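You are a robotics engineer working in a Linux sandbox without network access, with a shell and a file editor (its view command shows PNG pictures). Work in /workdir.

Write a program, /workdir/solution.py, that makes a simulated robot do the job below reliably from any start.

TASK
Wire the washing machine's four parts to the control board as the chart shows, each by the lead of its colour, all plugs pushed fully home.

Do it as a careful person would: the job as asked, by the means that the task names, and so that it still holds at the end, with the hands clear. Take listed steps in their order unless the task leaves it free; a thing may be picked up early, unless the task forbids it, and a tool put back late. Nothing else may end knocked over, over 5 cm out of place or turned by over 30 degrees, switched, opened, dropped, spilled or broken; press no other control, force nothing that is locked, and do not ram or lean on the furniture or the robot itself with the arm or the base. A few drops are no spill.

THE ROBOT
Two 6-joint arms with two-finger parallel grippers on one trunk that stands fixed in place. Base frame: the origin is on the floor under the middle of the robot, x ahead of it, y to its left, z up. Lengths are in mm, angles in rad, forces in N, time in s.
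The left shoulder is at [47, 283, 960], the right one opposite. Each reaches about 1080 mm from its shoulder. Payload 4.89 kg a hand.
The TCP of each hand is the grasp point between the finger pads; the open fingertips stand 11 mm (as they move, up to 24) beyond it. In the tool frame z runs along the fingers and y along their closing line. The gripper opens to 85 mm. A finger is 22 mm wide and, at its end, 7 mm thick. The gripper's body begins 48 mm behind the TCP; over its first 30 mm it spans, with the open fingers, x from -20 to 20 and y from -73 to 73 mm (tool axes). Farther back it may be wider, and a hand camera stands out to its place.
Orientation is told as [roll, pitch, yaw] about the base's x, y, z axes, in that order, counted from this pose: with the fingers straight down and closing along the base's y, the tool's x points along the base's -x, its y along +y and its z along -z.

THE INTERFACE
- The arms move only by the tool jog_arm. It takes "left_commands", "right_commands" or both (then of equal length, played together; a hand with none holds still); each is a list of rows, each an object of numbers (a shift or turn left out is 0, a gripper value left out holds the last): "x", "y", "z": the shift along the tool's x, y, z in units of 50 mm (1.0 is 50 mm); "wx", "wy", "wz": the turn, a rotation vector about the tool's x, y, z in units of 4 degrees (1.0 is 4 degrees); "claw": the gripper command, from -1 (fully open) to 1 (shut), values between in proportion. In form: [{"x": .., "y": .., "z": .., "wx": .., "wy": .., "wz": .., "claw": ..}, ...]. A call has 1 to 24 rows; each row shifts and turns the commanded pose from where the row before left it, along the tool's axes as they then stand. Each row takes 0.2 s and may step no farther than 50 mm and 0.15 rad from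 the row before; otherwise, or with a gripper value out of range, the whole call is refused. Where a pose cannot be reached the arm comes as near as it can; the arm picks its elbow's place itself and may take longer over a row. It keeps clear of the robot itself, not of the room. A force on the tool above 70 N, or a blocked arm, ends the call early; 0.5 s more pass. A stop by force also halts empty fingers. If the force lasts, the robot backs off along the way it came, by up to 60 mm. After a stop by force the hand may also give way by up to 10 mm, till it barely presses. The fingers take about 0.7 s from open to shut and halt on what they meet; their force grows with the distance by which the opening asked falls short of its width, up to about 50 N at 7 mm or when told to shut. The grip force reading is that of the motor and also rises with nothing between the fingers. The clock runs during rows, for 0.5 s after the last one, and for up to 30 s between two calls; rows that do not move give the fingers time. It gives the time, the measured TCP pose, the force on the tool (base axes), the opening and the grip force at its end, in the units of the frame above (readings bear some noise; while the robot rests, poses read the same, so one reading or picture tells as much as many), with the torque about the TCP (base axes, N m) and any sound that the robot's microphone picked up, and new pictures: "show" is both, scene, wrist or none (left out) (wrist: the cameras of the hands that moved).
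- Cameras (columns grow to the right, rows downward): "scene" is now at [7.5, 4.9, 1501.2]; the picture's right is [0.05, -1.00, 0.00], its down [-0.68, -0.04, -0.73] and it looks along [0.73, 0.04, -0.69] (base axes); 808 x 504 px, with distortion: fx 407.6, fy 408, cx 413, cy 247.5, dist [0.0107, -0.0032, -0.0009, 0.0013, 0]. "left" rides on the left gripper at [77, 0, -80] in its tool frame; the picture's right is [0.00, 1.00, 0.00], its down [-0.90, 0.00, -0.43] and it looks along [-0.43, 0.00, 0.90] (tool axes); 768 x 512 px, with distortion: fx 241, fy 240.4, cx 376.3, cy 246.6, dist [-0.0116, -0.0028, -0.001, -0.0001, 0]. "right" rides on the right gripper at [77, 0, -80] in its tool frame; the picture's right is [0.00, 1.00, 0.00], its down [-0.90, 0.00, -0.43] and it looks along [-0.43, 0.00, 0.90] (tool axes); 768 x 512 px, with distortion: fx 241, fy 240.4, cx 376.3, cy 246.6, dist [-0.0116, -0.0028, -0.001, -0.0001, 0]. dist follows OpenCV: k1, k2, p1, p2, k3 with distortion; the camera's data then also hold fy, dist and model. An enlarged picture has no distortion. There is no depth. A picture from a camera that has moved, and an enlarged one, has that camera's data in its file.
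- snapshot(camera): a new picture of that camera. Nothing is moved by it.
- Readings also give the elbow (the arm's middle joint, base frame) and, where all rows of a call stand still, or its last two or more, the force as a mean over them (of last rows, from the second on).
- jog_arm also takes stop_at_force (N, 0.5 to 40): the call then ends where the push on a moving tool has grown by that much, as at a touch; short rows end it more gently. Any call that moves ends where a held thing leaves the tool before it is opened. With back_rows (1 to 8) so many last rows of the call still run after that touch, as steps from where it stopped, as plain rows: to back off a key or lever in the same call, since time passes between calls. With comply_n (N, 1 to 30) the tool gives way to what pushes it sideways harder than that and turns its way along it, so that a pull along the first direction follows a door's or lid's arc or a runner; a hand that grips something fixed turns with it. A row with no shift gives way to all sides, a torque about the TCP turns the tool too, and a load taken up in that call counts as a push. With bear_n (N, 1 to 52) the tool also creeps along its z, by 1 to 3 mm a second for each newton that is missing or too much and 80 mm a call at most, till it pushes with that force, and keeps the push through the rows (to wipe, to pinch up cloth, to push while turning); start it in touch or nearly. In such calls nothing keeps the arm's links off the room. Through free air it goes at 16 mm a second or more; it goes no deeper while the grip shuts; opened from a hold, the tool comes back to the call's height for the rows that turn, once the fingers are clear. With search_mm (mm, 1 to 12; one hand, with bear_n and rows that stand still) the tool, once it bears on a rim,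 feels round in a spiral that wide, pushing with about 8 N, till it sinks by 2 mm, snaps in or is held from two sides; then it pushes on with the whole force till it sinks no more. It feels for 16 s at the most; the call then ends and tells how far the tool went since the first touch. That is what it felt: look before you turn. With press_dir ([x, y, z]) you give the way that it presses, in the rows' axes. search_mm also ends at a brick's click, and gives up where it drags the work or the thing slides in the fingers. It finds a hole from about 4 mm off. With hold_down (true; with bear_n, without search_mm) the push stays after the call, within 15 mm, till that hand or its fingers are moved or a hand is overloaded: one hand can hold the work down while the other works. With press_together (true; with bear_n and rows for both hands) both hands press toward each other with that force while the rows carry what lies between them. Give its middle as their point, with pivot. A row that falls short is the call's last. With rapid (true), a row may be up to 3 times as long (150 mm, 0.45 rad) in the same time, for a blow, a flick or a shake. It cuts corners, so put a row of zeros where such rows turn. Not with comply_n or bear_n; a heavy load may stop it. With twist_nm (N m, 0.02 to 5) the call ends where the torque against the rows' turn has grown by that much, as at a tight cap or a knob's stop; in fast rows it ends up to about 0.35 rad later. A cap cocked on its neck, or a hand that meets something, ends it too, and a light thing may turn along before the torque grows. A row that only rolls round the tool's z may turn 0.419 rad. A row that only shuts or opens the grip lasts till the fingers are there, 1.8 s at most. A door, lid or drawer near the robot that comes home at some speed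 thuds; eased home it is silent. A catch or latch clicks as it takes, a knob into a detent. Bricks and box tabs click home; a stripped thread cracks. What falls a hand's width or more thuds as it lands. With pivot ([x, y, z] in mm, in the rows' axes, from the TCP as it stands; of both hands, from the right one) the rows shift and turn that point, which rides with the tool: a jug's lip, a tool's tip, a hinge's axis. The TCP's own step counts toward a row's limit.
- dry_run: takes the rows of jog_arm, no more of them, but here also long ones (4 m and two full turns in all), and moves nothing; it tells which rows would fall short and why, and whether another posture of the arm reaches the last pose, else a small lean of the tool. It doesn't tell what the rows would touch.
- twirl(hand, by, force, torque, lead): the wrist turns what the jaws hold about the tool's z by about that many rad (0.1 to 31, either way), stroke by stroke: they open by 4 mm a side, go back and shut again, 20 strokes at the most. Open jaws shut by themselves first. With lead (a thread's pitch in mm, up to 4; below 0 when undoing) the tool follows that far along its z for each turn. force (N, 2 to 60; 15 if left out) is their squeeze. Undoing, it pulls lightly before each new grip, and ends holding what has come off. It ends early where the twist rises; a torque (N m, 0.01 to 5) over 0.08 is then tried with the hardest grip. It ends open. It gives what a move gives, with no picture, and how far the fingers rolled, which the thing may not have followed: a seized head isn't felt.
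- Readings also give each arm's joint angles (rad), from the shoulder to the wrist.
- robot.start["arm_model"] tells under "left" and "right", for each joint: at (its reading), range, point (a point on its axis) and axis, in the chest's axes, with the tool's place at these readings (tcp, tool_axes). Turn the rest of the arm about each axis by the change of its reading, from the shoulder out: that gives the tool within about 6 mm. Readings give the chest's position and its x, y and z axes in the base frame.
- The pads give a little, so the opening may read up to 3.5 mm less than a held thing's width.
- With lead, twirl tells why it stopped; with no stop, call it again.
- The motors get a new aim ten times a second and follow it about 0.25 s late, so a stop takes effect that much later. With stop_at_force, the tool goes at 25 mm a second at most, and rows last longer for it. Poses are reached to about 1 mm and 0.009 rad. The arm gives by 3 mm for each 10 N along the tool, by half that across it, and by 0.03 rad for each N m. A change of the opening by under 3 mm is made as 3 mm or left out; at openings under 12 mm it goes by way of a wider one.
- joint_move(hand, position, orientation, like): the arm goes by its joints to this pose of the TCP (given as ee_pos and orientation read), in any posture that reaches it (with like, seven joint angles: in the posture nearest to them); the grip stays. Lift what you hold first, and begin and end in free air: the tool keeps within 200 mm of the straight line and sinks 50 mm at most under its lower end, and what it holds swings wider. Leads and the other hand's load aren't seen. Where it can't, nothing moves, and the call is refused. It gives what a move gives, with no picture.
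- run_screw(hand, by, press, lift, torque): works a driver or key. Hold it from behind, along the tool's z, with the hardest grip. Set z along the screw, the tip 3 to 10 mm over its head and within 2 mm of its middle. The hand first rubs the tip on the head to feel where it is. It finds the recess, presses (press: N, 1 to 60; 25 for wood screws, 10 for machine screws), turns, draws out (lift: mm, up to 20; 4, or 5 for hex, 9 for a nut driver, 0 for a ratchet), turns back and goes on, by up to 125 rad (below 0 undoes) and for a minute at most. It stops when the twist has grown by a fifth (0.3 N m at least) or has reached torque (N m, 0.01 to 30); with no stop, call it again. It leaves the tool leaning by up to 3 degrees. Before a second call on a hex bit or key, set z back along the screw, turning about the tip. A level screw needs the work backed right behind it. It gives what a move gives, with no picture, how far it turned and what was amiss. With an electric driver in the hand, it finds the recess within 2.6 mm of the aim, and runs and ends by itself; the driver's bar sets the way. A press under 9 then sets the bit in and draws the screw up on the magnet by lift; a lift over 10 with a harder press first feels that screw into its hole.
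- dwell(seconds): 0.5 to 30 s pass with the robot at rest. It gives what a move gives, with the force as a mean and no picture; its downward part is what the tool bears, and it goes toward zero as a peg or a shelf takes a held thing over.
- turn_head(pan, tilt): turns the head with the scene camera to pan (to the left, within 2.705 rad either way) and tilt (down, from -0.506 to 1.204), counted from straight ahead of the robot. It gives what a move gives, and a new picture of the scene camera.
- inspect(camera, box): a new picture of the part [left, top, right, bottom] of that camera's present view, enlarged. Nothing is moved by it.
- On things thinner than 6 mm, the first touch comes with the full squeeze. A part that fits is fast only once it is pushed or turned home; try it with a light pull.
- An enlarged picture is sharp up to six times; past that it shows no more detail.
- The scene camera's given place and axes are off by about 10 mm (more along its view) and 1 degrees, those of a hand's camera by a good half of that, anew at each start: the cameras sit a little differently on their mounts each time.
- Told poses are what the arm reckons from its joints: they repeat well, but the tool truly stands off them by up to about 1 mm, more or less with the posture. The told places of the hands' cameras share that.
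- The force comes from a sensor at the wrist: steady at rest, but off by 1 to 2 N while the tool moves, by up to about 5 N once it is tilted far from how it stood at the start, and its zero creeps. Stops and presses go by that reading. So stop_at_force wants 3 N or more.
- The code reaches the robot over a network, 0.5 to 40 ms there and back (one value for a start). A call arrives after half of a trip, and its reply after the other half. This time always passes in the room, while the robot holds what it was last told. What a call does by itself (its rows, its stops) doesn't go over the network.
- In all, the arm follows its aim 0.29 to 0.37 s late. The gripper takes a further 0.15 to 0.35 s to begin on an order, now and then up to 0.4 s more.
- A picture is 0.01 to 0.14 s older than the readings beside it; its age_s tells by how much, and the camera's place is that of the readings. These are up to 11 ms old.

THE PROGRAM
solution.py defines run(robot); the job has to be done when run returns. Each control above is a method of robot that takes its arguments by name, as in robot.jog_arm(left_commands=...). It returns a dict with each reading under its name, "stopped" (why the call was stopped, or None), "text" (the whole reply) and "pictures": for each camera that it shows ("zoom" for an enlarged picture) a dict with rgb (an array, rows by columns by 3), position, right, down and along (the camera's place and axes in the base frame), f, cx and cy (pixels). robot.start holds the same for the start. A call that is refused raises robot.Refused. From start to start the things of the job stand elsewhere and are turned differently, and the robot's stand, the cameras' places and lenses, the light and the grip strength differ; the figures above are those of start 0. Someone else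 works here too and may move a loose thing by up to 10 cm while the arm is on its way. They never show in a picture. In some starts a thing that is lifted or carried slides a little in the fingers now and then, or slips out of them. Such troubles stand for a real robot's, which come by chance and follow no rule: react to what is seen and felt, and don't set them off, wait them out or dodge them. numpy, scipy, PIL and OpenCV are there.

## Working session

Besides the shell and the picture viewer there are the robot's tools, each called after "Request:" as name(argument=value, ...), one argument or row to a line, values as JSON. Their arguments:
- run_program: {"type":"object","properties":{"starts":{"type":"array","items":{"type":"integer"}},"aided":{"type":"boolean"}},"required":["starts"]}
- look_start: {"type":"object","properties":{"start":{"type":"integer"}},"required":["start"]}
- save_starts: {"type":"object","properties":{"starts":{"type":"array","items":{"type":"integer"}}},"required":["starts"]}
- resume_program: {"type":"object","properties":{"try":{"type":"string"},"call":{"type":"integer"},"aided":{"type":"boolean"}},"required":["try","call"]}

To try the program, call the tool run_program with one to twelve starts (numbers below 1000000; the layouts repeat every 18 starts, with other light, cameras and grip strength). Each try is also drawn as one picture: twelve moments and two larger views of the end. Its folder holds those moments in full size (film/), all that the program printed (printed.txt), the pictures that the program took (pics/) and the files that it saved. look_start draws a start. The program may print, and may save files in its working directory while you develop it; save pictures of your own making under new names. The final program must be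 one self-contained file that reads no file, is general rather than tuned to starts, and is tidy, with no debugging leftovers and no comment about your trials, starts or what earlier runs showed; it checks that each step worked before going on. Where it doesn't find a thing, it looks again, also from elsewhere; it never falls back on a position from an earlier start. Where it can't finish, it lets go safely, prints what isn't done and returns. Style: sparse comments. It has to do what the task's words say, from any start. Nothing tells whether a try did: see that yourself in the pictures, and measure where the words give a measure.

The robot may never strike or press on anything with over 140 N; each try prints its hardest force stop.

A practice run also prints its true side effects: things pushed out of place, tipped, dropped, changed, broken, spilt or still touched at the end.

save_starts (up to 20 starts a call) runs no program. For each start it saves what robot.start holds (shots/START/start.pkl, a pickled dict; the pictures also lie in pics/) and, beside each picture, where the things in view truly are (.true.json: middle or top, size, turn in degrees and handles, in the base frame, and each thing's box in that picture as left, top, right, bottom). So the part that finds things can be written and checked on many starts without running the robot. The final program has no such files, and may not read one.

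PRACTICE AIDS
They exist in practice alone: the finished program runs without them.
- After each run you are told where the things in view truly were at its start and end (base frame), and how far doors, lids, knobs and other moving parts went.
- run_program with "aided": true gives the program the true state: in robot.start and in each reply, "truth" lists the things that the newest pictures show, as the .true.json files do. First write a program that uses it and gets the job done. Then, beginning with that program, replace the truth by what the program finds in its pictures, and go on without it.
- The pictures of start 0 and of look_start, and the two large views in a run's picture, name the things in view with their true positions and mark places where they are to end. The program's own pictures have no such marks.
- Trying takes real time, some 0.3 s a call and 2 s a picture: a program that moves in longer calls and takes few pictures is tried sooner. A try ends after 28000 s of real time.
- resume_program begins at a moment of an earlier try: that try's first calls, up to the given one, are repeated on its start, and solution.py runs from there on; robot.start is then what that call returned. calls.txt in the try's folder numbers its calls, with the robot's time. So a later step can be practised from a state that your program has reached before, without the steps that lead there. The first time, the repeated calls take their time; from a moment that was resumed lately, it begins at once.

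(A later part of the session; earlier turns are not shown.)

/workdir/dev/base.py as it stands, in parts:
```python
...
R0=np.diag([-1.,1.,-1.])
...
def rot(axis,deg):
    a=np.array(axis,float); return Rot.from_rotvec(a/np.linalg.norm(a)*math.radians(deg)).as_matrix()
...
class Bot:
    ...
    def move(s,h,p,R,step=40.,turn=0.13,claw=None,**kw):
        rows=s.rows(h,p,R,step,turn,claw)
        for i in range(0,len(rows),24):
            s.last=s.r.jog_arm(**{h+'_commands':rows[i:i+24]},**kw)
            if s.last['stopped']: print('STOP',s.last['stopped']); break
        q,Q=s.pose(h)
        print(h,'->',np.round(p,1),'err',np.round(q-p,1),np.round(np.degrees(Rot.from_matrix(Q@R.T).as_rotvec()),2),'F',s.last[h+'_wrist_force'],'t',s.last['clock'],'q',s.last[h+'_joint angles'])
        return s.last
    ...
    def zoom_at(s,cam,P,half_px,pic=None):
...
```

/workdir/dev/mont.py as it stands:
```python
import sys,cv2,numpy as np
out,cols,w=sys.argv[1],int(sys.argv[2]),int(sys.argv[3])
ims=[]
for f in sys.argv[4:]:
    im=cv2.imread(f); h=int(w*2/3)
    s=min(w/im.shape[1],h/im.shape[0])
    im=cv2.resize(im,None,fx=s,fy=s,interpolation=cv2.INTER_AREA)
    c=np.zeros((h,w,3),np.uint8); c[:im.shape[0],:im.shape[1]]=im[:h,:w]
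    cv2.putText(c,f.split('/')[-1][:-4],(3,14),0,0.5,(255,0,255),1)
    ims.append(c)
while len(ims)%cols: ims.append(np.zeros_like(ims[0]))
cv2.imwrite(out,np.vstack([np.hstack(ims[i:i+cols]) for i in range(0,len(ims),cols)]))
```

Request:
run_program(
  starts=[0],
  aided=true,
)

```text
start 0: the program ran to its end; ended at 24 s after 29 calls; force stops 0; side effects: blue washer lead a is still touched; picture: runs/004_start0/film.png
truly, at the start (base frame, mm): red lead middle [753.0, -239.0, 743.0]; red plug middle [736.0, -63.0, 747.0], turned 6.0 degrees; red plug middle [771.0, -414.0, 747.0], turned -174.0 degrees; blue lead middle [753.0, 346.0, 744.0]; blue plug middle [758.0, 524.0, 747.0], turned 1.0 degrees; blue plug middle [767.0, 171.0, 747.0], turned -179.0 degrees; yellow lead middle [660.0, -119.0, 743.0]; yellow plug middle [640.0, 57.0, 747.0], turned 6.0 degrees; yellow plug middle [679.0, -294.0, 747.0], turned -174.0 degrees; green lead middle [724.0, 189.0, 743.0]; green plug middle [764.0, 361.0, 747.0], turned -13.0 degrees; green plug middle [684.0, 17.0, 747.0], turned 167.0 degrees
truly, at the end (base frame, mm): red lead middle [753.0, -239.0, 743.0]; red plug middle [736.0, -63.0, 747.0], turned 6.0 degrees; red plug middle [771.0, -414.0, 747.0], turned -174.0 degrees; blue lead middle [714.0, 145.0, 1018.0]; blue plug middle [700.0, 185.0, 1103.0], turned 0.0 degrees; blue plug middle [737.0, 138.0, 844.0], turned 175.0 degrees; yellow lead middle [660.0, -119.0, 743.0]; yellow plug middle [640.0, 57.0, 747.0], turned 6.0 degrees; yellow plug middle [679.0, -294.0, 747.0], turned -174.0 degrees; green lead middle [724.0, 189.0, 743.0]; green plug middle [764.0, 361.0, 747.0], turned -13.0 degrees; green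 plug middle [684.0, 17.0, 747.0], turned 167.0 degrees; wiring chart middle [1144.0, 20.0, 873.0], turned -93.0 degrees
5 -0.04] F [-1.3, -0.1, -1.2] t 18.6 q [-0.367, 0.616, 0.0, 1.381, 1.78, 1.096, -1.986]
left -> [780 300 850] err [-0.7 -1.1 -0.3] [-0.2   0.14 -0.16] F [0.0, 0.5, -0.5] t 20.2 q [-0.187, 0.719, 0.0, 1.412, 2.0, 1.058, -1.789]
left -> [ 700  200 1000] err [ 0.1  0.5 -0.5] [-0.08 -0.06 -0.04] F [0.6, 0.7, -1.3] t 22.0 q [-0.056, 0.41, 0.0, 1.515, 1.874, 1.047, -1.637]
left -> [ 700  200 1120] err [ 0.1 -0.3 -0.1] [-0.08 -0.06 -0.04] F [-0.2, -0.1, -0.3] t 23.6 q [-0.054, 0.351, 0.0, 1.283, 1.585, 1.047, -1.635]
[{'name': 'red lead', 'centre': [753.0, -239.0, 743.0], 'corners': [[769.0, -394.0, 747.0], [769.0, -394.0, 747.0], [738.0, -83.0, 747.0], [738.0, -83.0, 747.0]], 'top_z': 748.0}, {'name': 'red plug', 'centre': [736.0, -63.0, 747.0], 'size': [18.0, 15.0, 45.0], 'yaw': 6.0, 'tilt': 90, 'foot_top_z': [740.0, 755.0]}, {'name': 'red plug', 'centre': [771.0, -414.0, 747.0], 'size': [18.0, 15.0, 45.0], 'yaw': -174.0, 'tilt': 90, 'foot_top_z': [740.0, 755.0]}, {'name': 'blue lead', 'centre': [702.0, 144.0, 1017.0], 'corners': [[695.0, 137.0, 970.0], [712.0, 132.0, 881.0], [701.0, 185.0, 1123.0], [701.0, 185.0, 1123.0]], 'top_z': 1144.0}, {'name': 'blue plug', 'centre': [700.0, 185.0, 1103.0], 'size': [18.0, 15.0, 45.0], 'yaw': 0.0, 'tilt': 1, 'foot_top_z': [1080.0, 1126.0]}, {'name': 'blue plug', 'centre': [710.0, 133.0, 841.0], 'size': [18.0, 15.0, 45.0], 'yaw': 168.0, 'tilt': 4, 'foot_top_z': [818.0, 865.0]}, {'name': 'yellow lead', 'centre': [660.0, -119.0, 743.0], 'corners': [[677.0, -274.0, 747.0], [677.0, -274.0, 747.0], [642.0, 36.0, 747.0], [642.0, 36.0, 747.0]], 'top_z': 748.0}, {'name': 'yellow plug', 'centre': [640.0, 57.0, 747.0], 'size': [18.0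, 15.0, 45.0], 'yaw': 6.0, 'tilt': 90, 'foot_top_z': [740.0, 755.0]}, {'name': 'yellow plug', 'centre': [679.0, -294.0, 747.0], 'size': [18.0, 15.0, 45.0], 'yaw': -174.0, 'tilt': 90, 'foot_top_z': [740.0, 755.0]}, {'name': 'green lead', 'centre': [724.0, 189.0, 743.0], 'corners': [[689.0, 37.0, 747.0], [760.0, 341.0, 747.0], [760.0, 341.0, 747.0], [689.0, 37.0, 747.0]], 'top_z': 748.0}, {'name': 'green plug', 'centre': [764.0, 361.0, 747.0], 'size': [18.0, 15.0, 45.0], 'yaw': -13.0, 'tilt': 90, 'foot_top_z': [740.0, 755.0]}, {'name': 'green plug', 'centre': [684.0, 17.0, 747.0], 'size': [18.0, 15.0, 45.0], 'yaw': 167.0, 'tilt': 90, 'foot_top_z': [740.0, 755.0]}, {'name': 'wiring chart', 'centre': [1144.0, 20.0, 873.0], 'size': [420.0, 193.0, 265.0], 'yaw': -93.0, 'tilt': 0, 'foot_top_z': [740.0, 1005.0]}]
```

```bash
cd /workdir; cd runs/004*; cat printed.txt | cut -c1-200 | head -50; ls pics | grep png | tr '\n' ' '; python3 ../../dev/mont.py ../../v/a.png 3 560 pics/*zoom.png
```

```text
[758.30282712 506.65104574 762.27627944]
left -> [740 480 900] err [-0.7  0.5  0.6] [-0.    0.29  0.22] F [-0.4, -1.2, 0.2] t 3.3 q [-0.286, 0.548, 0.0, 1.497, 2.042, 1.571, -1.854]
left -> [758.3 506.7 812.3] err [ 0.6 -0.1 -0.2] [ 0.11 -0.31 -0.01] F [2.8, -1.1, -0.5] t 6.0 q [-0.016, 0.908, 0.0, 1.492, 2.405, 2.62, -1.569]
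right -> [700 -50 900] err [-0.5  0.7  0.2] [-0.11  0.11 -0.11] F [0.1, 0.2, -0.4] t 8.3 q [0.344, 0.674, 0.0, 1.29, 1.962, 1.571, 0.344]
left -> [758.3 506.7 762.3] err [-0.1 -0.1  0.5] [ 0.1   0.2  -0.03] F [2.3, -1.1, 0.2] t 11.0 q [-0.016, 0.995, 0.0, 1.477, 2.466, 2.62, -1.569]
left claw 1 18.0 49.8 [2.2, -1.0, 0.2]
clock: 12.6
left_ee_pos: [758.3, 506.6, 762.8]
left_orientation: [-0.007, 1.049, -1.56]
left_wrist_force: [2.2, -1.0, 0.2]
left_mean force: [2.15, -0.95, 0.18]
left_torque: [0.04, 0.19, 0.11]
left_opening: 18.0
left_finger_force: 49.8
left_joint angles: [-0.016, 0.995, 0.0, 1.477, 2.466, 2.62, -1.569]
left_elbow: [417.0, 418.2, 1190.8]
right_ee_pos: [699.7, -49.4, 899.5]
right_orientation: [0.0, 0.0, -0.002]
right_wrist_force: [-0.1, 0.2, -0.5]
right_mean force: [-0.14, 0.17, -0.33]
right_torque: [-0.04, -0.04, 0.01]
right_opening: 85.3
right_finger_force: 0.0
right_joint angles: [0.342, 0.672, 0.0, 1.293, 1.967, 1.571, 0.344]
right_elbow: [306.9, -324.0, 1292.1]
left joints allow a turn about the tool's z of: [1.396, -4.538]
chest position: [-0.0, 0.1, 960.1]
chest axes: [[1.0, 0.0, 0.0], [0.0, 1.0, 0.0], [0.0, 0.0, 1.0]]
head pan, tilt: [0.052, 0.756]
left -> [758.3 506.7 822.3] err [-0.   0.1 -0.5] [ 0.11 -0.26 -0.14] F [2.5, -1.1, -1.2] t 13.9 q [-0.016, 0.89, 0.0, 1.494, 2.388, 2.62, -1.569]
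left -> [758.3 456.7 912.3] err [0.4 0.6 0.5] [-0.3   0.08  0.17] F [1.7, -1.3, -2.0] t 15.3 q [0.052, 0.75, 0.0, 1.426, 2.047, 2.608, -1.424]
left -> [758.3 426.7 912.3] err [-0.2 -0.2  0.3] [ 0.32 -0.05 -0.04] F [-1.3, -0.1, -1.2] t 18.6 q [-0.367, 0.616, 0.0, 1.381, 1.78, 1.096, -1.986]
left -> [780 300 850] err [-0.7 -1.1 -0.3] [-0.2   0.14 -0.16] F [0.0, 0.5, -0.5] t 20.2 q [-0.187, 0.719, 0.0, 1.412, 2.0, 1.058, -1.789]
left -> [ 700  200 1000] err [ 0.1  0.5 -0.5] [-0.08 -0.06 -0.04] F [0.6, 0.7, -1.3] t 22.0 q [-0.056, 0.41, 0.0, 1.515, 1.874, 1.047, -1.637]
left -> [ 700  200 1120] err [ 0.1 -0.3 -0.1] [-0.08 -0.06 -0.04] F [-0.2, -0.1, -0.3] t 23.6 q [-0.054, 0.351, 0.0, 1.283, 1.585, 1.047, -1.635]
[{'name': 'red lead', 'centre': [753.0, -239.0, 743.0], 'corners': [[769.0, -394.0, 747.0], [769.0, -394.0, 747.0], [738.0, -83.0, 747.0], [738.0, -83.0, 747.0]], 'top_z': 748.0}, {'name': 'red plug',
000_left.png 000_right.png 000_scene.png 002_left.png 002_scene.png 003_right.png 003_scene.png 004_left.png 004_scene.png 005_left.png 006_zoom.png 007_scene.png 008_zoom.png 009_left.png 009_scene.png 010_left.png 011_zoom.png 012_scene.png 013_zoom.png 014_left.png 014_scene.png 015_left.png 016_zoom.png 017_left.png 017_scene.png 018_left.png 018_scene.png 019_scene.png 020_zoom.png 021_left.png 021_scene.png 022_scene.png 023_zoom.png 024_left.png 024_scene.png 025_scene.png 026_zoom.png 027_left.png 027_scene.png 028_scene.png 029_zoom.png 
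```

View /workdir/v/a.png

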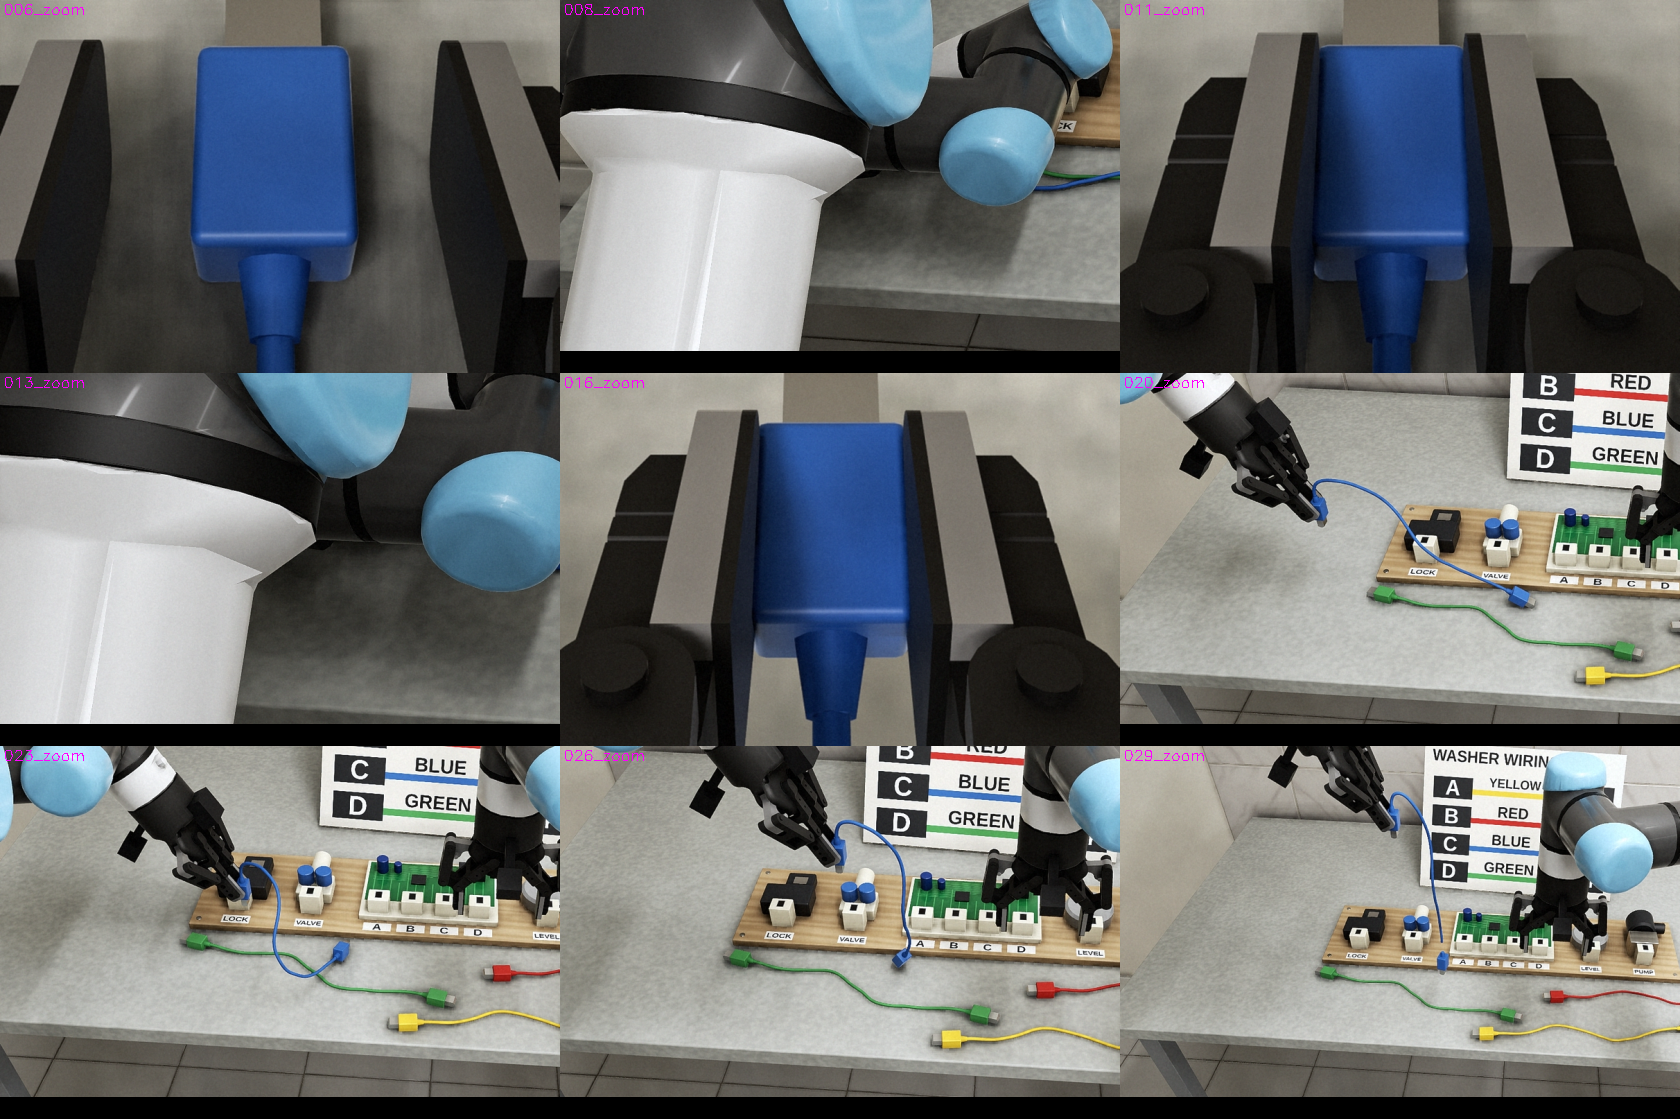

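```bash
cd /workdir; cat > dev/e3.py <<'E'
def run(robot):
    b=Bot(robot)
    for h,s in (('left',1),('right',-1)):
        for p,R in [([820,s*60,920],R0),([830,s*200,880],R0),([830,s*120,890],rot(Z,-90*s)@R0),([830,s*20,900],rot(X,-30*s)@rot(Z,-90*s)@R0),
                    ([830,s*200,900],rot(X,30*s)@rot(Z,-90*s)@R0),([800,s*150,900],rot(Y,-25)@R0),([830,s*100,890],rot(Z,90*s)@R0)]:
            r=b.move(h,p,R,show='wrist')
            pic=r['pictures'][h]
            for y in (70,-20):
                b.zoom_at(h,[850,y+s*50,785],100,pic)
        b.move(h,[600,s*400,1000],R0)
E
cat dev/base.py dev/e3.py > solution.py
```

```text
(no output)
```

Request:
run_program(
  starts=[0],
)

```text
start 0: the program ran to its end; ended at 48 s after 44 calls; force stops 0; side effects: none; picture: runs/005_start0/film.png
truly, at the start (base frame, mm): red lead middle [753.0, -239.0, 743.0]; red plug middle [736.0, -63.0, 747.0], turned 6.0 degrees; red plug middle [771.0, -414.0, 747.0], turned -174.0 degrees; blue lead middle [753.0, 346.0, 744.0]; blue plug middle [758.0, 524.0, 747.0], turned 1.0 degrees; blue plug middle [767.0, 171.0, 747.0], turned -179.0 degrees; yellow lead middle [660.0, -119.0, 743.0]; yellow plug middle [640.0, 57.0, 747.0], turned 6.0 degrees; yellow plug middle [679.0, -294.0, 747.0], turned -174.0 degrees; green lead middle [724.0, 189.0, 743.0]; green plug middle [764.0, 361.0, 747.0], turned -13.0 degrees; green plug middle [684.0, 17.0, 747.0], turned 167.0 degrees
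truly, at the end (base frame, mm): red lead middle [753.0, -239.0, 743.0]; red plug middle [736.0, -63.0, 747.0], turned 6.0 degrees; red plug middle [771.0, -414.0, 747.0], turned -174.0 degrees; blue lead middle [753.0, 346.0, 744.0]; blue plug middle [758.0, 524.0, 747.0], turned 1.0 degrees; blue plug middle [767.0, 171.0, 747.0], turned -179.0 degrees; yellow lead middle [660.0, -119.0, 743.0]; yellow plug middle [640.0, 57.0, 747.0], turned 6.0 degrees; yellow plug middle [679.0, -294.0, 747.0], turned -174.0 degrees; green lead middle [724.0, 189.0, 743.0]; green plug middle [764.0, 361.0, 747.0], turned -13.0 degrees; green plug middle [684.0, 17.0, 747.0], turned 167.0 degrees
left -> [820  60 920] err [-0.3  0.5 -0.8] [ 0.    0.11 -0.11] F [0.4, -0.6, 0.2] t 2.5 q [0.281, 0.934, 0.0, 0.77, 1.702, 1.571, 0.281]
left -> [830 200 880] err [ 0.  -0.1  1.3] [-0.23  0.   -0.11] F [-0.4, 0.1, -0.2] t 4.1 q [0.11, 0.84, 0.0, 1.045, 1.885, 1.567, 0.108]
left -> [830 120 890] err [ 0.2 -0.1 -0.5] [0.11 0.   0.22] F [0.6, -0.3, -0.3] t 7.4 q [0.209, 0.906, 0.0, 0.897, 1.803, 1.573, -1.358]
left -> [830  20 900] err [0.5 0.1 0.2] [0.21 0.1  0.27] F [0.1, 0.7, -1.0] t 9.2 q [0.183, 0.911, 0.0, 0.972, 1.99, 1.061, -1.354]
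left -> [830 200 900] err [ 0.7  0.  -0.2] [-0.21 -0.25 -0.15] F [0.4, -0.2, -0.1] t 11.8 q [0.257, 0.958, 0.0, 0.819, 1.639, 2.073, -1.279]
left -> [800 150 900] err [-0.1  0.1 -0.5] [ 0.   -0.21  0.  ] F [0.4, -0.1, -0.1] t 15.4 q [0.206, 0.663, 0.0, 1.497, 2.594, 1.656, 0.187]
left -> [830 100 890] err [-0.3 -0.3  0.4] [0.11 0.   0.07] F [-0.4, 0.3, 0.1] t 18.8 q [0.234, 0.927, 0.0, 0.857, 1.784, 1.573, 1.806]
left -> [ 600  400 1000] err [ 0.3  0.7 -0.8] [ 0.   -0.11  0.  ] F [0.9, -0.4, -0.4] t 22.3 q [-0.215, 0.134, 0.0, 1.801, 1.937, 1.569, -0.216]
right -> [820 -60 920] err [0.1 0.3 0.5] [ 0.    0.   -0.11] F [-0.5, -0.1, -0.3] t 25.9 q [0.283, 0.934, 0.0, 0.764, 1.7, 1.571, 0.283]
right -> [ 830 -200  880] err [0.8 0.9 0.1] [ 0.    0.   -0.11] F [-0.3, 0.2, -0.5] t 28.4 q [0.112, 0.843, 0.0, 1.04, 1.883, 1.571, 0.112]
right -> [ 830 -120  890] err [-0.5 -0.4  0.5] [-0.11 -0.    0.18] F [-0.1, -0.3, -0.4] t 31.7 q [0.209, 0.902, 0.0, 0.901, 1.805, 1.573, -1.365]
right -> [830 -20 900] err [0.2 0.5 0.6] [ 0.02 -0.25  0.15] F [-0.2, -0.9, -0.6] t 33.5 q [0.183, 0.909, 0.0, 0.977, 1.995, 1.056, -1.363]
right -> [ 830 -200  900] err [-0.7 -0.6 -0.9] [ 0.21 -0.   -0.1 ] F [-0.4, 1.3, 0.3] t 37.0 q [0.255, 0.958, 0.0, 0.819, 1.634, 2.072, -1.276]
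right -> [ 800 -150  900] err [-0.1 -1.   0.3] [ 0.    0.19 -0.11] F [0.5, -0.5, 1.2] t 40.6 q [0.204, 0.663, 0.0, 1.492, 2.58, 1.658, 0.187]
right -> [ 830 -100  890] err [-0.2  0.2  0. ] [-0.23  0.11  0.1 ] F [0.0, -0.3, -0.5] t 44.0 q [0.234, 0.929, 0.0, 0.853, 1.778, 1.574, 1.803]
right -> [ 600 -400 1000] err [ 0.3 -1.  -1.5] [ 0.17 -0.   -0.11] F [0.3, 0.2, -0.3] t 47.5 q [-0.216, 0.136, 0.0, 1.801, 1.937, 1.567, -0.215]
```

```bash
cd /workdir; cd runs/005*; python3 ../../dev/mont.py ../../v/a.png 3 560 $(ls pics/*left.png | head -8) pics/002_zoom.png pics/011_zoom.png pics/012_zoom.png pics/021_zoom.png
```

```text
[ WARN:0@0.174] global loadsave.cpp:275 findDecoder imread_('pics/011_zoom.png'): can't open/read file: check file path/integrity
Traceback (most recent call last):
  File "/workdir/runs/005_start0/../../dev/mont.py", line 6, in <module>
    s=min(w/im.shape[1],h/im.shape[0])
            ^^^^^^^^
AttributeError: 'NoneType' object has no attribute 'shape'
```

View /workdir/v/a.png

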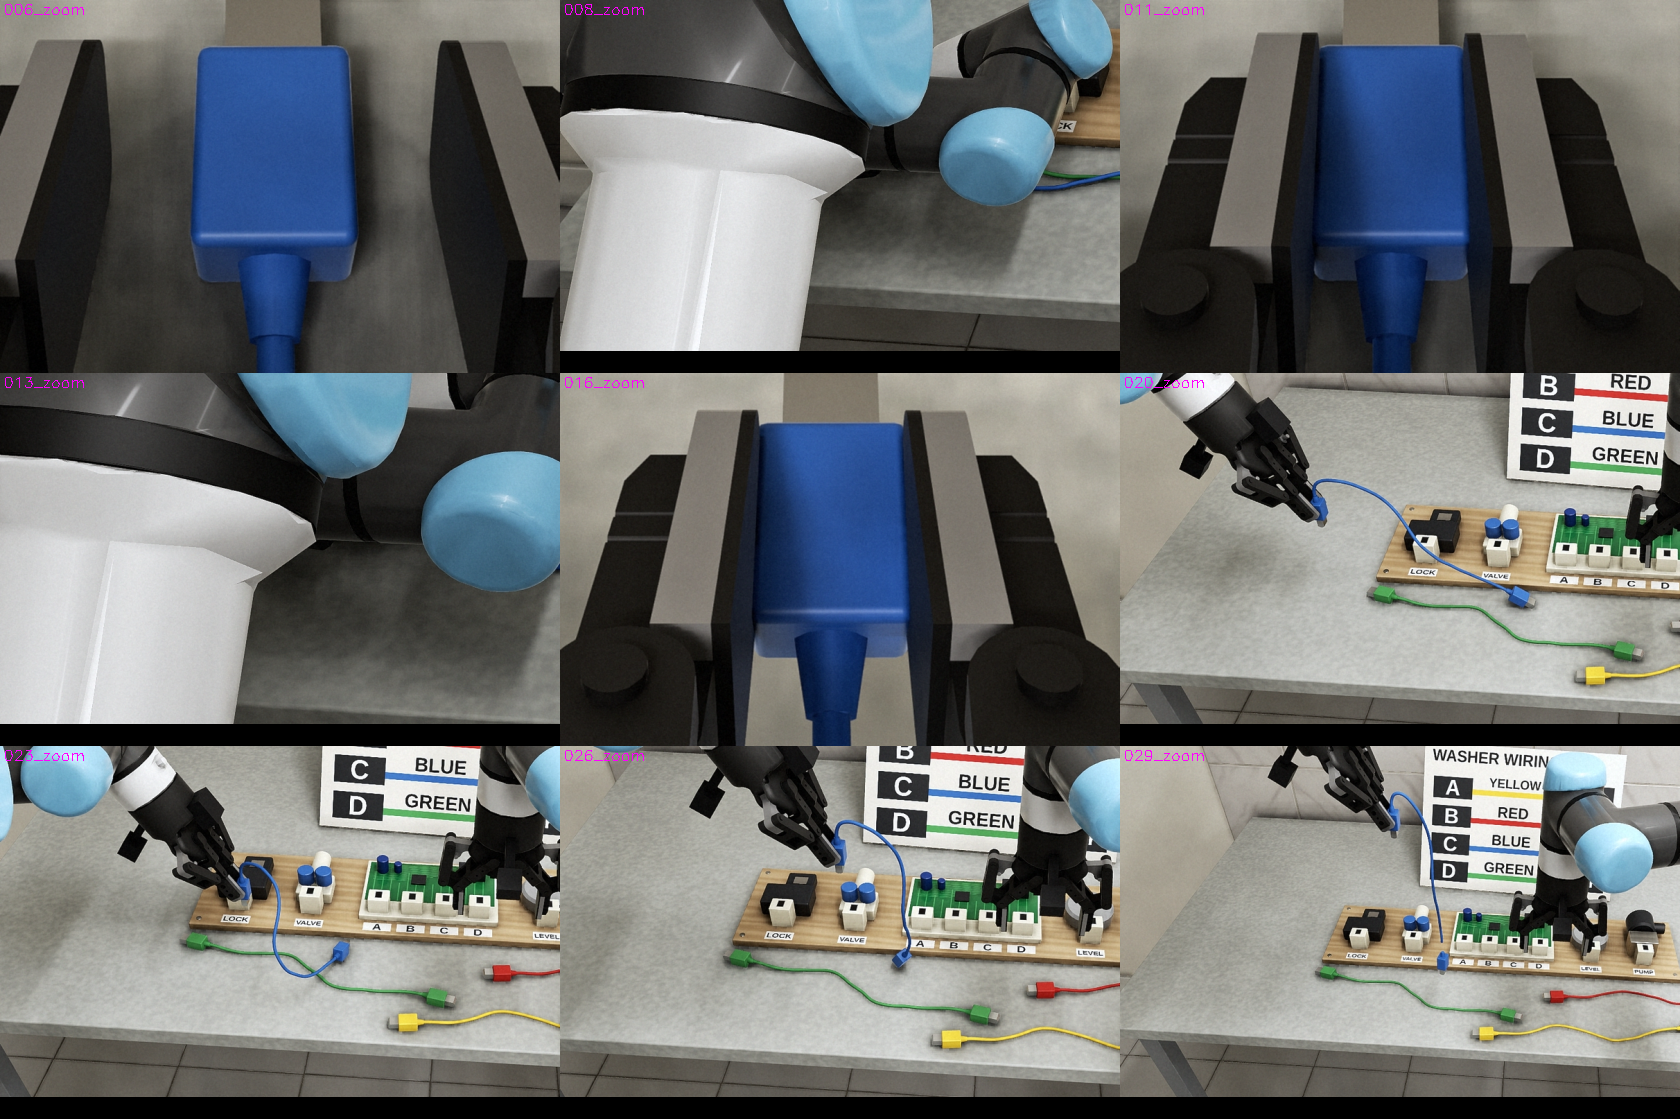

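```bash
cd /workdir; cat > dev/vis0.py <<'E'
import json,glob,cv2,numpy as np,math
from scipy.spatial.transform import Rotation as Rot
def load(f):
    d=json.load(open(f[:-4]+'.json')); d['rgb']=cv2.imread(f)[:,:,::-1].copy(); return d
class View:
    def __init__(s,pic,fix=None):
        s.rgb=pic['rgb']; s.p0=np.array(pic['position'],float)
        M=np.array([pic['right'],pic['down'],pic['along']],float).T
        u,_,vt=np.linalg.svd(M); s.R0=u@vt
        s.f=np.array([pic['f'],pic.get('fy',pic['f'])]); s.c=np.array([pic['cx'],pic['cy']])
        s.k=np.array(pic.get('dist',[0]*5),float)
        s.set(np.zeros(6) if fix is None else fix)
    def set(s,fix):
        s.p=s.p0+s.R0@fix[:3]; s.R=s.R0@Rot.from_rotvec(fix[3:]).as_matrix(); return s
    def bend(s,n):
        x,y=n[...,0],n[...,1]; r=x*x+y*y; k1,k2,p1,p2,k3=s.k
        g=1+r*(k1+r*(k2+r*k3))
        return np.stack([x*g+2*p1*x*y+p2*(r+2*x*x),y*g+p1*(r+2*y*y)+2*p2*x*y],-1)
    def project(s,P):
        c=(np.asarray(P,float)-s.p)@s.R
        return s.bend(c[...,:2]/np.maximum(c[...,2:],1e-3))*s.f+s.c
    def ray(s,uv):
        d=(np.asarray(uv,float)-s.c)/s.f; n=d.copy()
        for _ in range(8): n=n+d-s.bend(n)
        return np.concatenate([n,np.ones(n.shape[:-1]+(1,))],-1)@s.R.T
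    def on_plane(s,uv,z):
        r=s.ray(uv); return s.p+r*((z-s.p[2])/r[...,2:])
    def sample(s,P,img=None):
        uv=s.project(P).astype(np.float32)
        return cv2.remap(s.rgb if img is None else img,uv[...,0],uv[...,1],cv2.INTER_LINEAR)
E
cat > dev/h1.py <<'E'
import sys; sys.path.insert(0,'dev')
from vis0 import *
out=[]
for f in sorted(glob.glob('runs/005_start0/pics/*left.png'))[1:8]:
    v=View(load(f))
    gx,gy=np.meshgrid(np.arange(960,780,-.5),np.arange(330,-290,-.5),indexing='ij')
    out.append(v.sample(np.stack([gx,gy,0*gx+785],-1))[100:330,:,::-1])
cv2.imwrite('v/a.png',np.vstack(out))
E
python3 dev/h1.py
```

```text
(no output)
```

View /workdir/v/a.png

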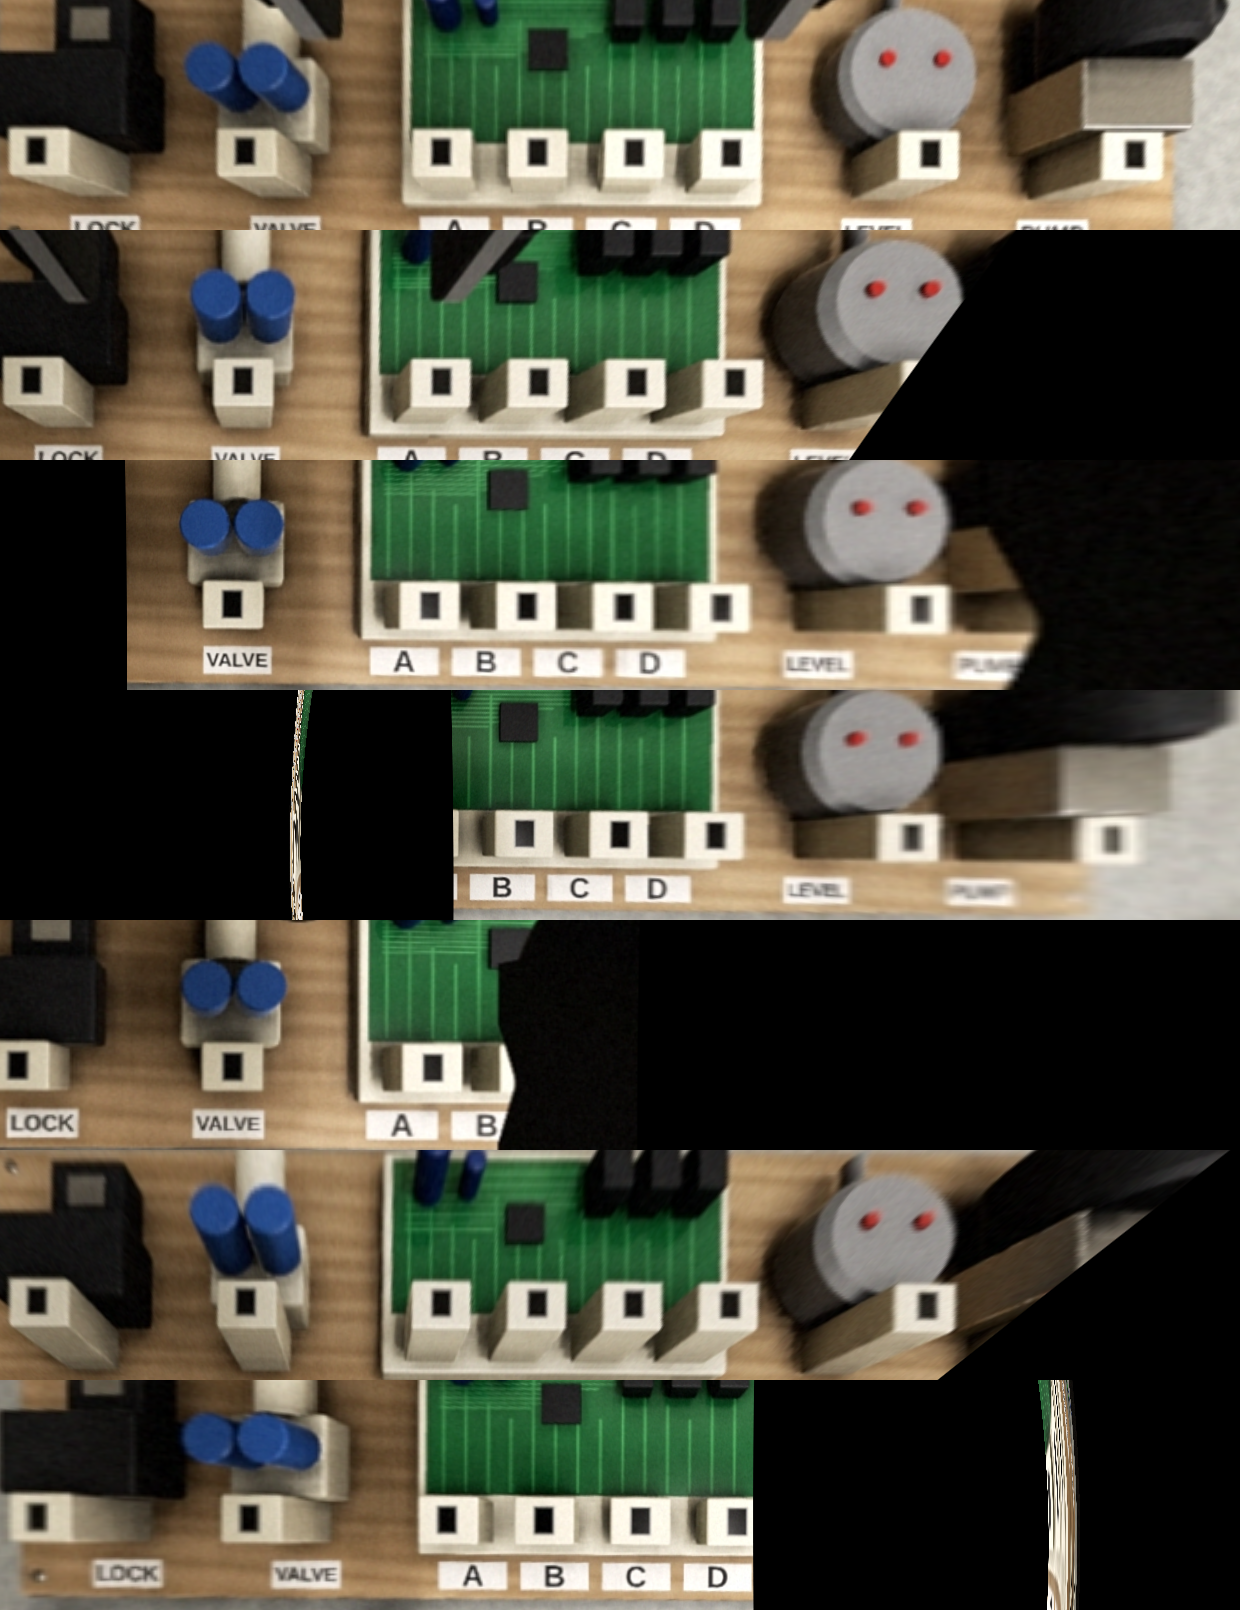

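```bash
cd /workdir; cat > dev/h2.py <<'E'
import sys; sys.path.insert(0,'dev')
from vis0 import *
from scipy.optimize import least_squares
np.set_printoptions(precision=2,suppress=True,linewidth=160)
def template(res,hx=6.5,hy=4.7,ox=10.5,oy=12):
    a=np.arange(-ox,ox+1e-6,res); b=np.arange(-oy,oy+1e-6,res)
    t=1-np.clip((hx-np.abs(a))/res+.5,0,1)[:,None]*np.clip((hy-np.abs(b))/res+.5,0,1)[None,:]
    return cv2.GaussianBlur(t.astype(np.float32),(0,0),0.6/res)
def hole(v,P,rad=14,res=.25):
    T=template(res)
    a=np.arange(-10.5-rad,10.5+rad+1e-6,res); b=np.arange(-12-rad,12+rad+1e-6,res)
    G=P+np.stack(np.broadcast_arrays(a[:,None],b[None,:],0.),-1)
    c=(P-v.p)@v.R
    uv=v.project(P); H,W=v.rgb.shape[:2]
    if c[2]<30 or abs(c[0]/c[2])>1.8 or abs(c[1]/c[2])>1.3 or not(0<uv[0]<W and 0<uv[1]<H): return None
    g=v.sample(G).astype(np.float32).mean(-1)
    m=cv2.matchTemplate(g,T,cv2.TM_CCOEFF_NORMED)
    i,j=np.unravel_index(m.argmax(),m.shape)
    if not(0<i<m.shape[0]-1 and 0<j<m.shape[1]-1): return None
    di=(m[i-1,j]-m[i+1,j])/(2*(m[i-1,j]+m[i+1,j]-2*m[i,j])); dj=(m[i,j-1]-m[i,j+1])/(2*(m[i,j-1]+m[i,j+1]-2*m[i,j]))
    return P+[(i+di)*res-rad,(j+dj)*res-rad,0],m[i,j]
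S=np.array([[838,y,785.] for y in (315,210,112,64,16,-32,-133,-232)])
obs=[]
fs=sorted(glob.glob('runs/005_start0/pics/*.png'))[3:]
for f in fs:
    v=View(load(f)); n=int(f.split('/')[-1][:3])
    if 'zoom' not in f: h=int('right' in f)
    for k in range(8):
        r=hole(v,S[k])
        if r and r[1]>0.9: obs.append((v,h,k,v.project(r[0]),'zoom' in f,n,r[1]))
print(len(obs))
for use in ((0,),(1,),(0,1)):
  for hs in ((0,),(1,),(0,1)):
    O=[o for o in obs if o[4] in use and o[1] in hs]
    def res(x):
        P=x[12:].reshape(8,3); r=[]
        for v,h,k,uv,z,n,_ in O:
            v.set(x[6*h:6*h+6]); d=v.ray(uv); d/=np.linalg.norm(d); e=P[k]-v.p
            r.append((e-d*(e@d))@v.R[:,:2])
        return np.r_[np.ravel(r),x[:12]*np.tile([.03]*3+[15]*3,2),(x[12:]-S.ravel())*1e-3]
    s=least_squares(res,np.r_[np.zeros(12),S.ravel()],loss='soft_l1')
    r=res(s.x)[:2*len(O)].reshape(-1,2)
    print(use,hs,len(O),'rms',r.std(),s.x[:3],np.degrees(s.x[3:6]),s.x[6:9],np.degrees(s.x[9:12])); print(s.x[12:].reshape(8,3).T)
for n in sorted({o[5] for o in O}):
    m=[i for i,o in enumerate(O) if o[5]==n]; print(n,len(m),r[m].mean(0),r[m].std(0),min(O[i][6] for i in m).round(2),end=' | ')
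E
python3 dev/h2.py
```

```text
133
(0,) (0,) 40 rms 0.257554866194381 [-0.24  4.58  1.76] [ 0.03  0.47 -0.17] [-0.  0. -0.] [-0. -0.  0.]
[[ 839.03  838.85  838.63  838.82  838.75  838.7   838.49  838.36]
 [ 315.62  209.63  111.1    62.97   14.89  -33.2  -131.42 -231.68]
 [ 785.83  786.12  786.5   786.34  786.43  786.54  786.81  786.72]]
(0,) (1,) 39 rms 0.10931102252306155 [0. 0. 0.] [0. 0. 0.] [-0.57  0.96  6.25] [-0.44  0.73  0.3 ]
[[ 839.57  839.45  839.35  839.32  839.36  839.34  839.41  839.5 ]
 [ 316.21  210.37  111.73   63.74   15.64  -32.24 -129.98 -229.79]
 [ 786.79  786.92  787.4   787.44  787.55  787.62  787.46  787.42]]
(0,) (0, 1) 79 rms 0.2719111756221298 [-0.69  5.36  1.69] [ 0.11  0.62 -0.26] [-0.58  1.04  6.47] [-0.4   0.77  0.21]
[[ 838.79  838.77  838.79  838.88  839.    839.08  839.15  839.41]
 [ 315.16  209.41  111.22   63.32   15.44  -32.36 -130.03 -229.64]
 [ 786.76  787.09  787.47  787.52  787.57  787.66  787.75  787.62]]
(1,) (0,) 29 rms 0.18415115098971352 [0.43 2.49 2.99] [-0.3   0.19 -0.24] [-0.  0. -0.] [ 0. -0. -0.]
[[ 838.    838.    838.72  838.77  838.66  838.67  838.    838.  ]
 [ 315.    210.    110.99   62.95   14.9   -33.26 -133.   -232.  ]
 [ 785.    785.    785.61  785.62  785.86  786.17  785.    785.  ]]
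(1,) (1,) 25 rms 0.07905220340586855 [0. 0. 0.] [0. 0. 0.] [-0.92  1.27  6.31] [-0.24  0.7   0.32]
[[ 838.    838.    839.3   839.44  839.4   839.39  839.52  838.  ]
 [ 315.    210.    106.79   63.64   15.55  -32.22 -130.21 -232.  ]
 [ 785.    785.    789.79  787.17  787.33  787.33  787.06  785.  ]]
(1,) (0, 1) 54 rms 0.21681929160418464 [0.18 3.53 2.7 ] [-0.16  0.29 -0.28] [-1.3   0.49  7.23] [-0.33  0.84  0.26]
[[ 838.    838.    838.83  838.87  838.92  838.97  839.53  838.  ]
 [ 315.    210.    111.07   63.25   15.35  -32.53 -130.07 -232.  ]
 [ 785.    785.    786.54  786.73  786.9   787.    786.2   785.  ]]
(0, 1) (0,) 69 rms 0.28557355615420865 [-0.3   4.32  2.09] [ 0.04  0.45 -0.16] [-0.  0.  0.] [ 0. -0.  0.]
[[ 839.11  838.87  838.65  838.82  838.75  838.71  838.33  838.2 ]
 [ 315.84  209.69  111.1    63.05   14.9   -33.16 -131.45 -232.  ]
 [ 785.17  785.5   786.43  786.25  786.21  786.34  786.41  786.18]]
(0, 1) (1,) 64 rms 0.18046356628247157 [0. 0. 0.] [0. 0. 0.] [-0.71  0.98  6.35] [-0.37  0.73  0.3 ]
[[ 839.8   839.66  839.29  839.3   839.36  839.32  839.51  839.55]
 [ 317.46  211.17  111.62   63.68   15.64  -32.14 -130.02 -230.03]
 [ 785.82  786.04  787.2   787.35  787.44  787.52  787.12  786.93]]
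(0, 1) (0, 1) 133 rms 0.30364949668003427 [-0.76  5.09  1.95] [ 0.12  0.61 -0.25] [-0.76  0.87  6.67] [-0.36  0.77  0.23]
[[ 838.87  838.83  838.8   838.91  839.    839.06  839.18  839.38]
 [ 315.47  209.53  111.19   63.35   15.47  -32.27 -130.06 -229.9 ]
 [ 786.07  786.43  787.19  787.27  787.33  787.42  787.29  787.02]]
1 8 [0.17 0.66] [0.11 0.09] 0.99 | 2 2 [-0.26  0.06] [0.1  0.06] 0.99 | 3 4 [-0.07 -0.05] [0.22 0.05] 0.99 | 4 6 [-0.6  -0.19] [0.19 0.16] 0.99 | 5 2 [-0.92 -0.52] [0.07 0.05] 0.99 | 6 3 [-0.66 -0.39] [0.02 0.06] 0.93 | 7 6 [ 0.19 -0.22] [0.06 0.1 ] 0.98 | 9 2 [-0.12 -0.47] [0.05 0.01] 0.99 | 10 3 [-0.18 -0.46] [0.05 0.03] 0.99 | 11 5 [ 0.23 -0.04] [0.1 0.2] 0.96 | 12 1 [-0.04 -0.  ] [0. 0.] 0.98 | 13 1 [ 0.07 -0.05] [0. 0.] 0.99 | 14 3 [0.33 0.21] [0.21 0.11] 0.99 | 15 1 [-0.   -0.32] [0. 0.] 0.99 | 16 1 [-0.14 -0.28] [0. 0.] 0.99 | 17 7 [0.41 0.15] [0.07 0.14] 0.98 | 19 2 [ 0.14 -0.02] [0.06 0.03] 0.99 | 20 4 [0.27 0.09] [0.18 0.03] 0.91 | 21 5 [-0.1   0.23] [0.15 0.07] 0.98 | 22 1 [-0.31 -0.15] [0. 0.] 0.99 | 23 2 [-0.41  0.01] [0.01 0.02] 0.99 | 26 8 [-0.18  0.02] [0.07 0.07] 0.98 | 27 3 [-0.44 -0.26] [0.04 0.03] 0.98 | 28 3 [-0.38 -0.3 ] [0.12 0.04] 0.95 | 29 6 [-0.03  0.17] [0.08 0.09] 0.98 | 31 3 [-0.06  0.01] [0.06 0.01] 0.99 | 32 2 [ 0.09 -0.03] [0.01 0.05] 0.98 | 33 7 [0.2  0.18] [0.06 0.17] 0.97 | 34 4 [-0.3  -0.17] [0.03 0.02] 0.98 | 35 1 [-0.2  -0.17] [0. 0.] 0.98 | 36 6 [ 0.52 -0.03] [0.07 0.1 ] 0.92 | 38 3 [ 0.15 -0.09] [0.02 0.01] 0.98 | 40 2 [0.45 0.39] [0.11 0.15] 0.96 | 43 6 [0.09 0.06] [0.09 0.11] 0.98 | 45 3 [-0.08 -0.14] [0.04 0.02] 0.99 | 46 2 [-0.13 -0.13] [0.07 0.11] 0.98 | 47 4 [-0.16  0.15] [0.21 0.21] 0.98 | 48 1 [-0.64 -0.27] [0. 0.] 0.98 | 
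```

```bash
cd /workdir; cat > dev/h3.py <<'E'
import sys; sys.path.insert(0,'dev')
from vis0 import *
fix=np.r_[-0.5,4.6,1.9,np.radians([.06,.52,-.2])]
rows=[]
a=math.radians(6); n=np.array([-math.sin(a),math.cos(a),0]); w=np.array([math.cos(a),math.sin(a),0])
for f in ('008','010','018'):
    v=View(load(f'runs/003_start0/pics/{f}_zoom.png'),fix); print(v.p)
    r=[]
    for z in (755,751.5,747.5):
        gu,gv=np.meshgrid(np.arange(-27,27,.1),np.arange(-13,13,.1))
        im=v.sample(np.array([640,57,z])+gu[...,None]*n+gv[...,None]*w)[:,:,::-1].copy()
        for k in range(-25,26,5):
            cv2.line(im,(270+k*10,0),(270+k*10,260 if k%10==0 else 20),(255,0,0),1)
        for k in range(-10,11,5): cv2.line(im,(0,130+k*10),(540,130+k*10),(255,0,0),1)
        r.append(im)
    rows.append(np.hstack(r))
cv2.imwrite('v/a.png',np.vstack(rows))
E
python3 dev/h3.py
```

```text
[616.37171004  58.93479742 888.39272136]
[639.40660569  17.46901121 890.2688462 ]
[638.69266509 132.33083183 879.96453545]
```

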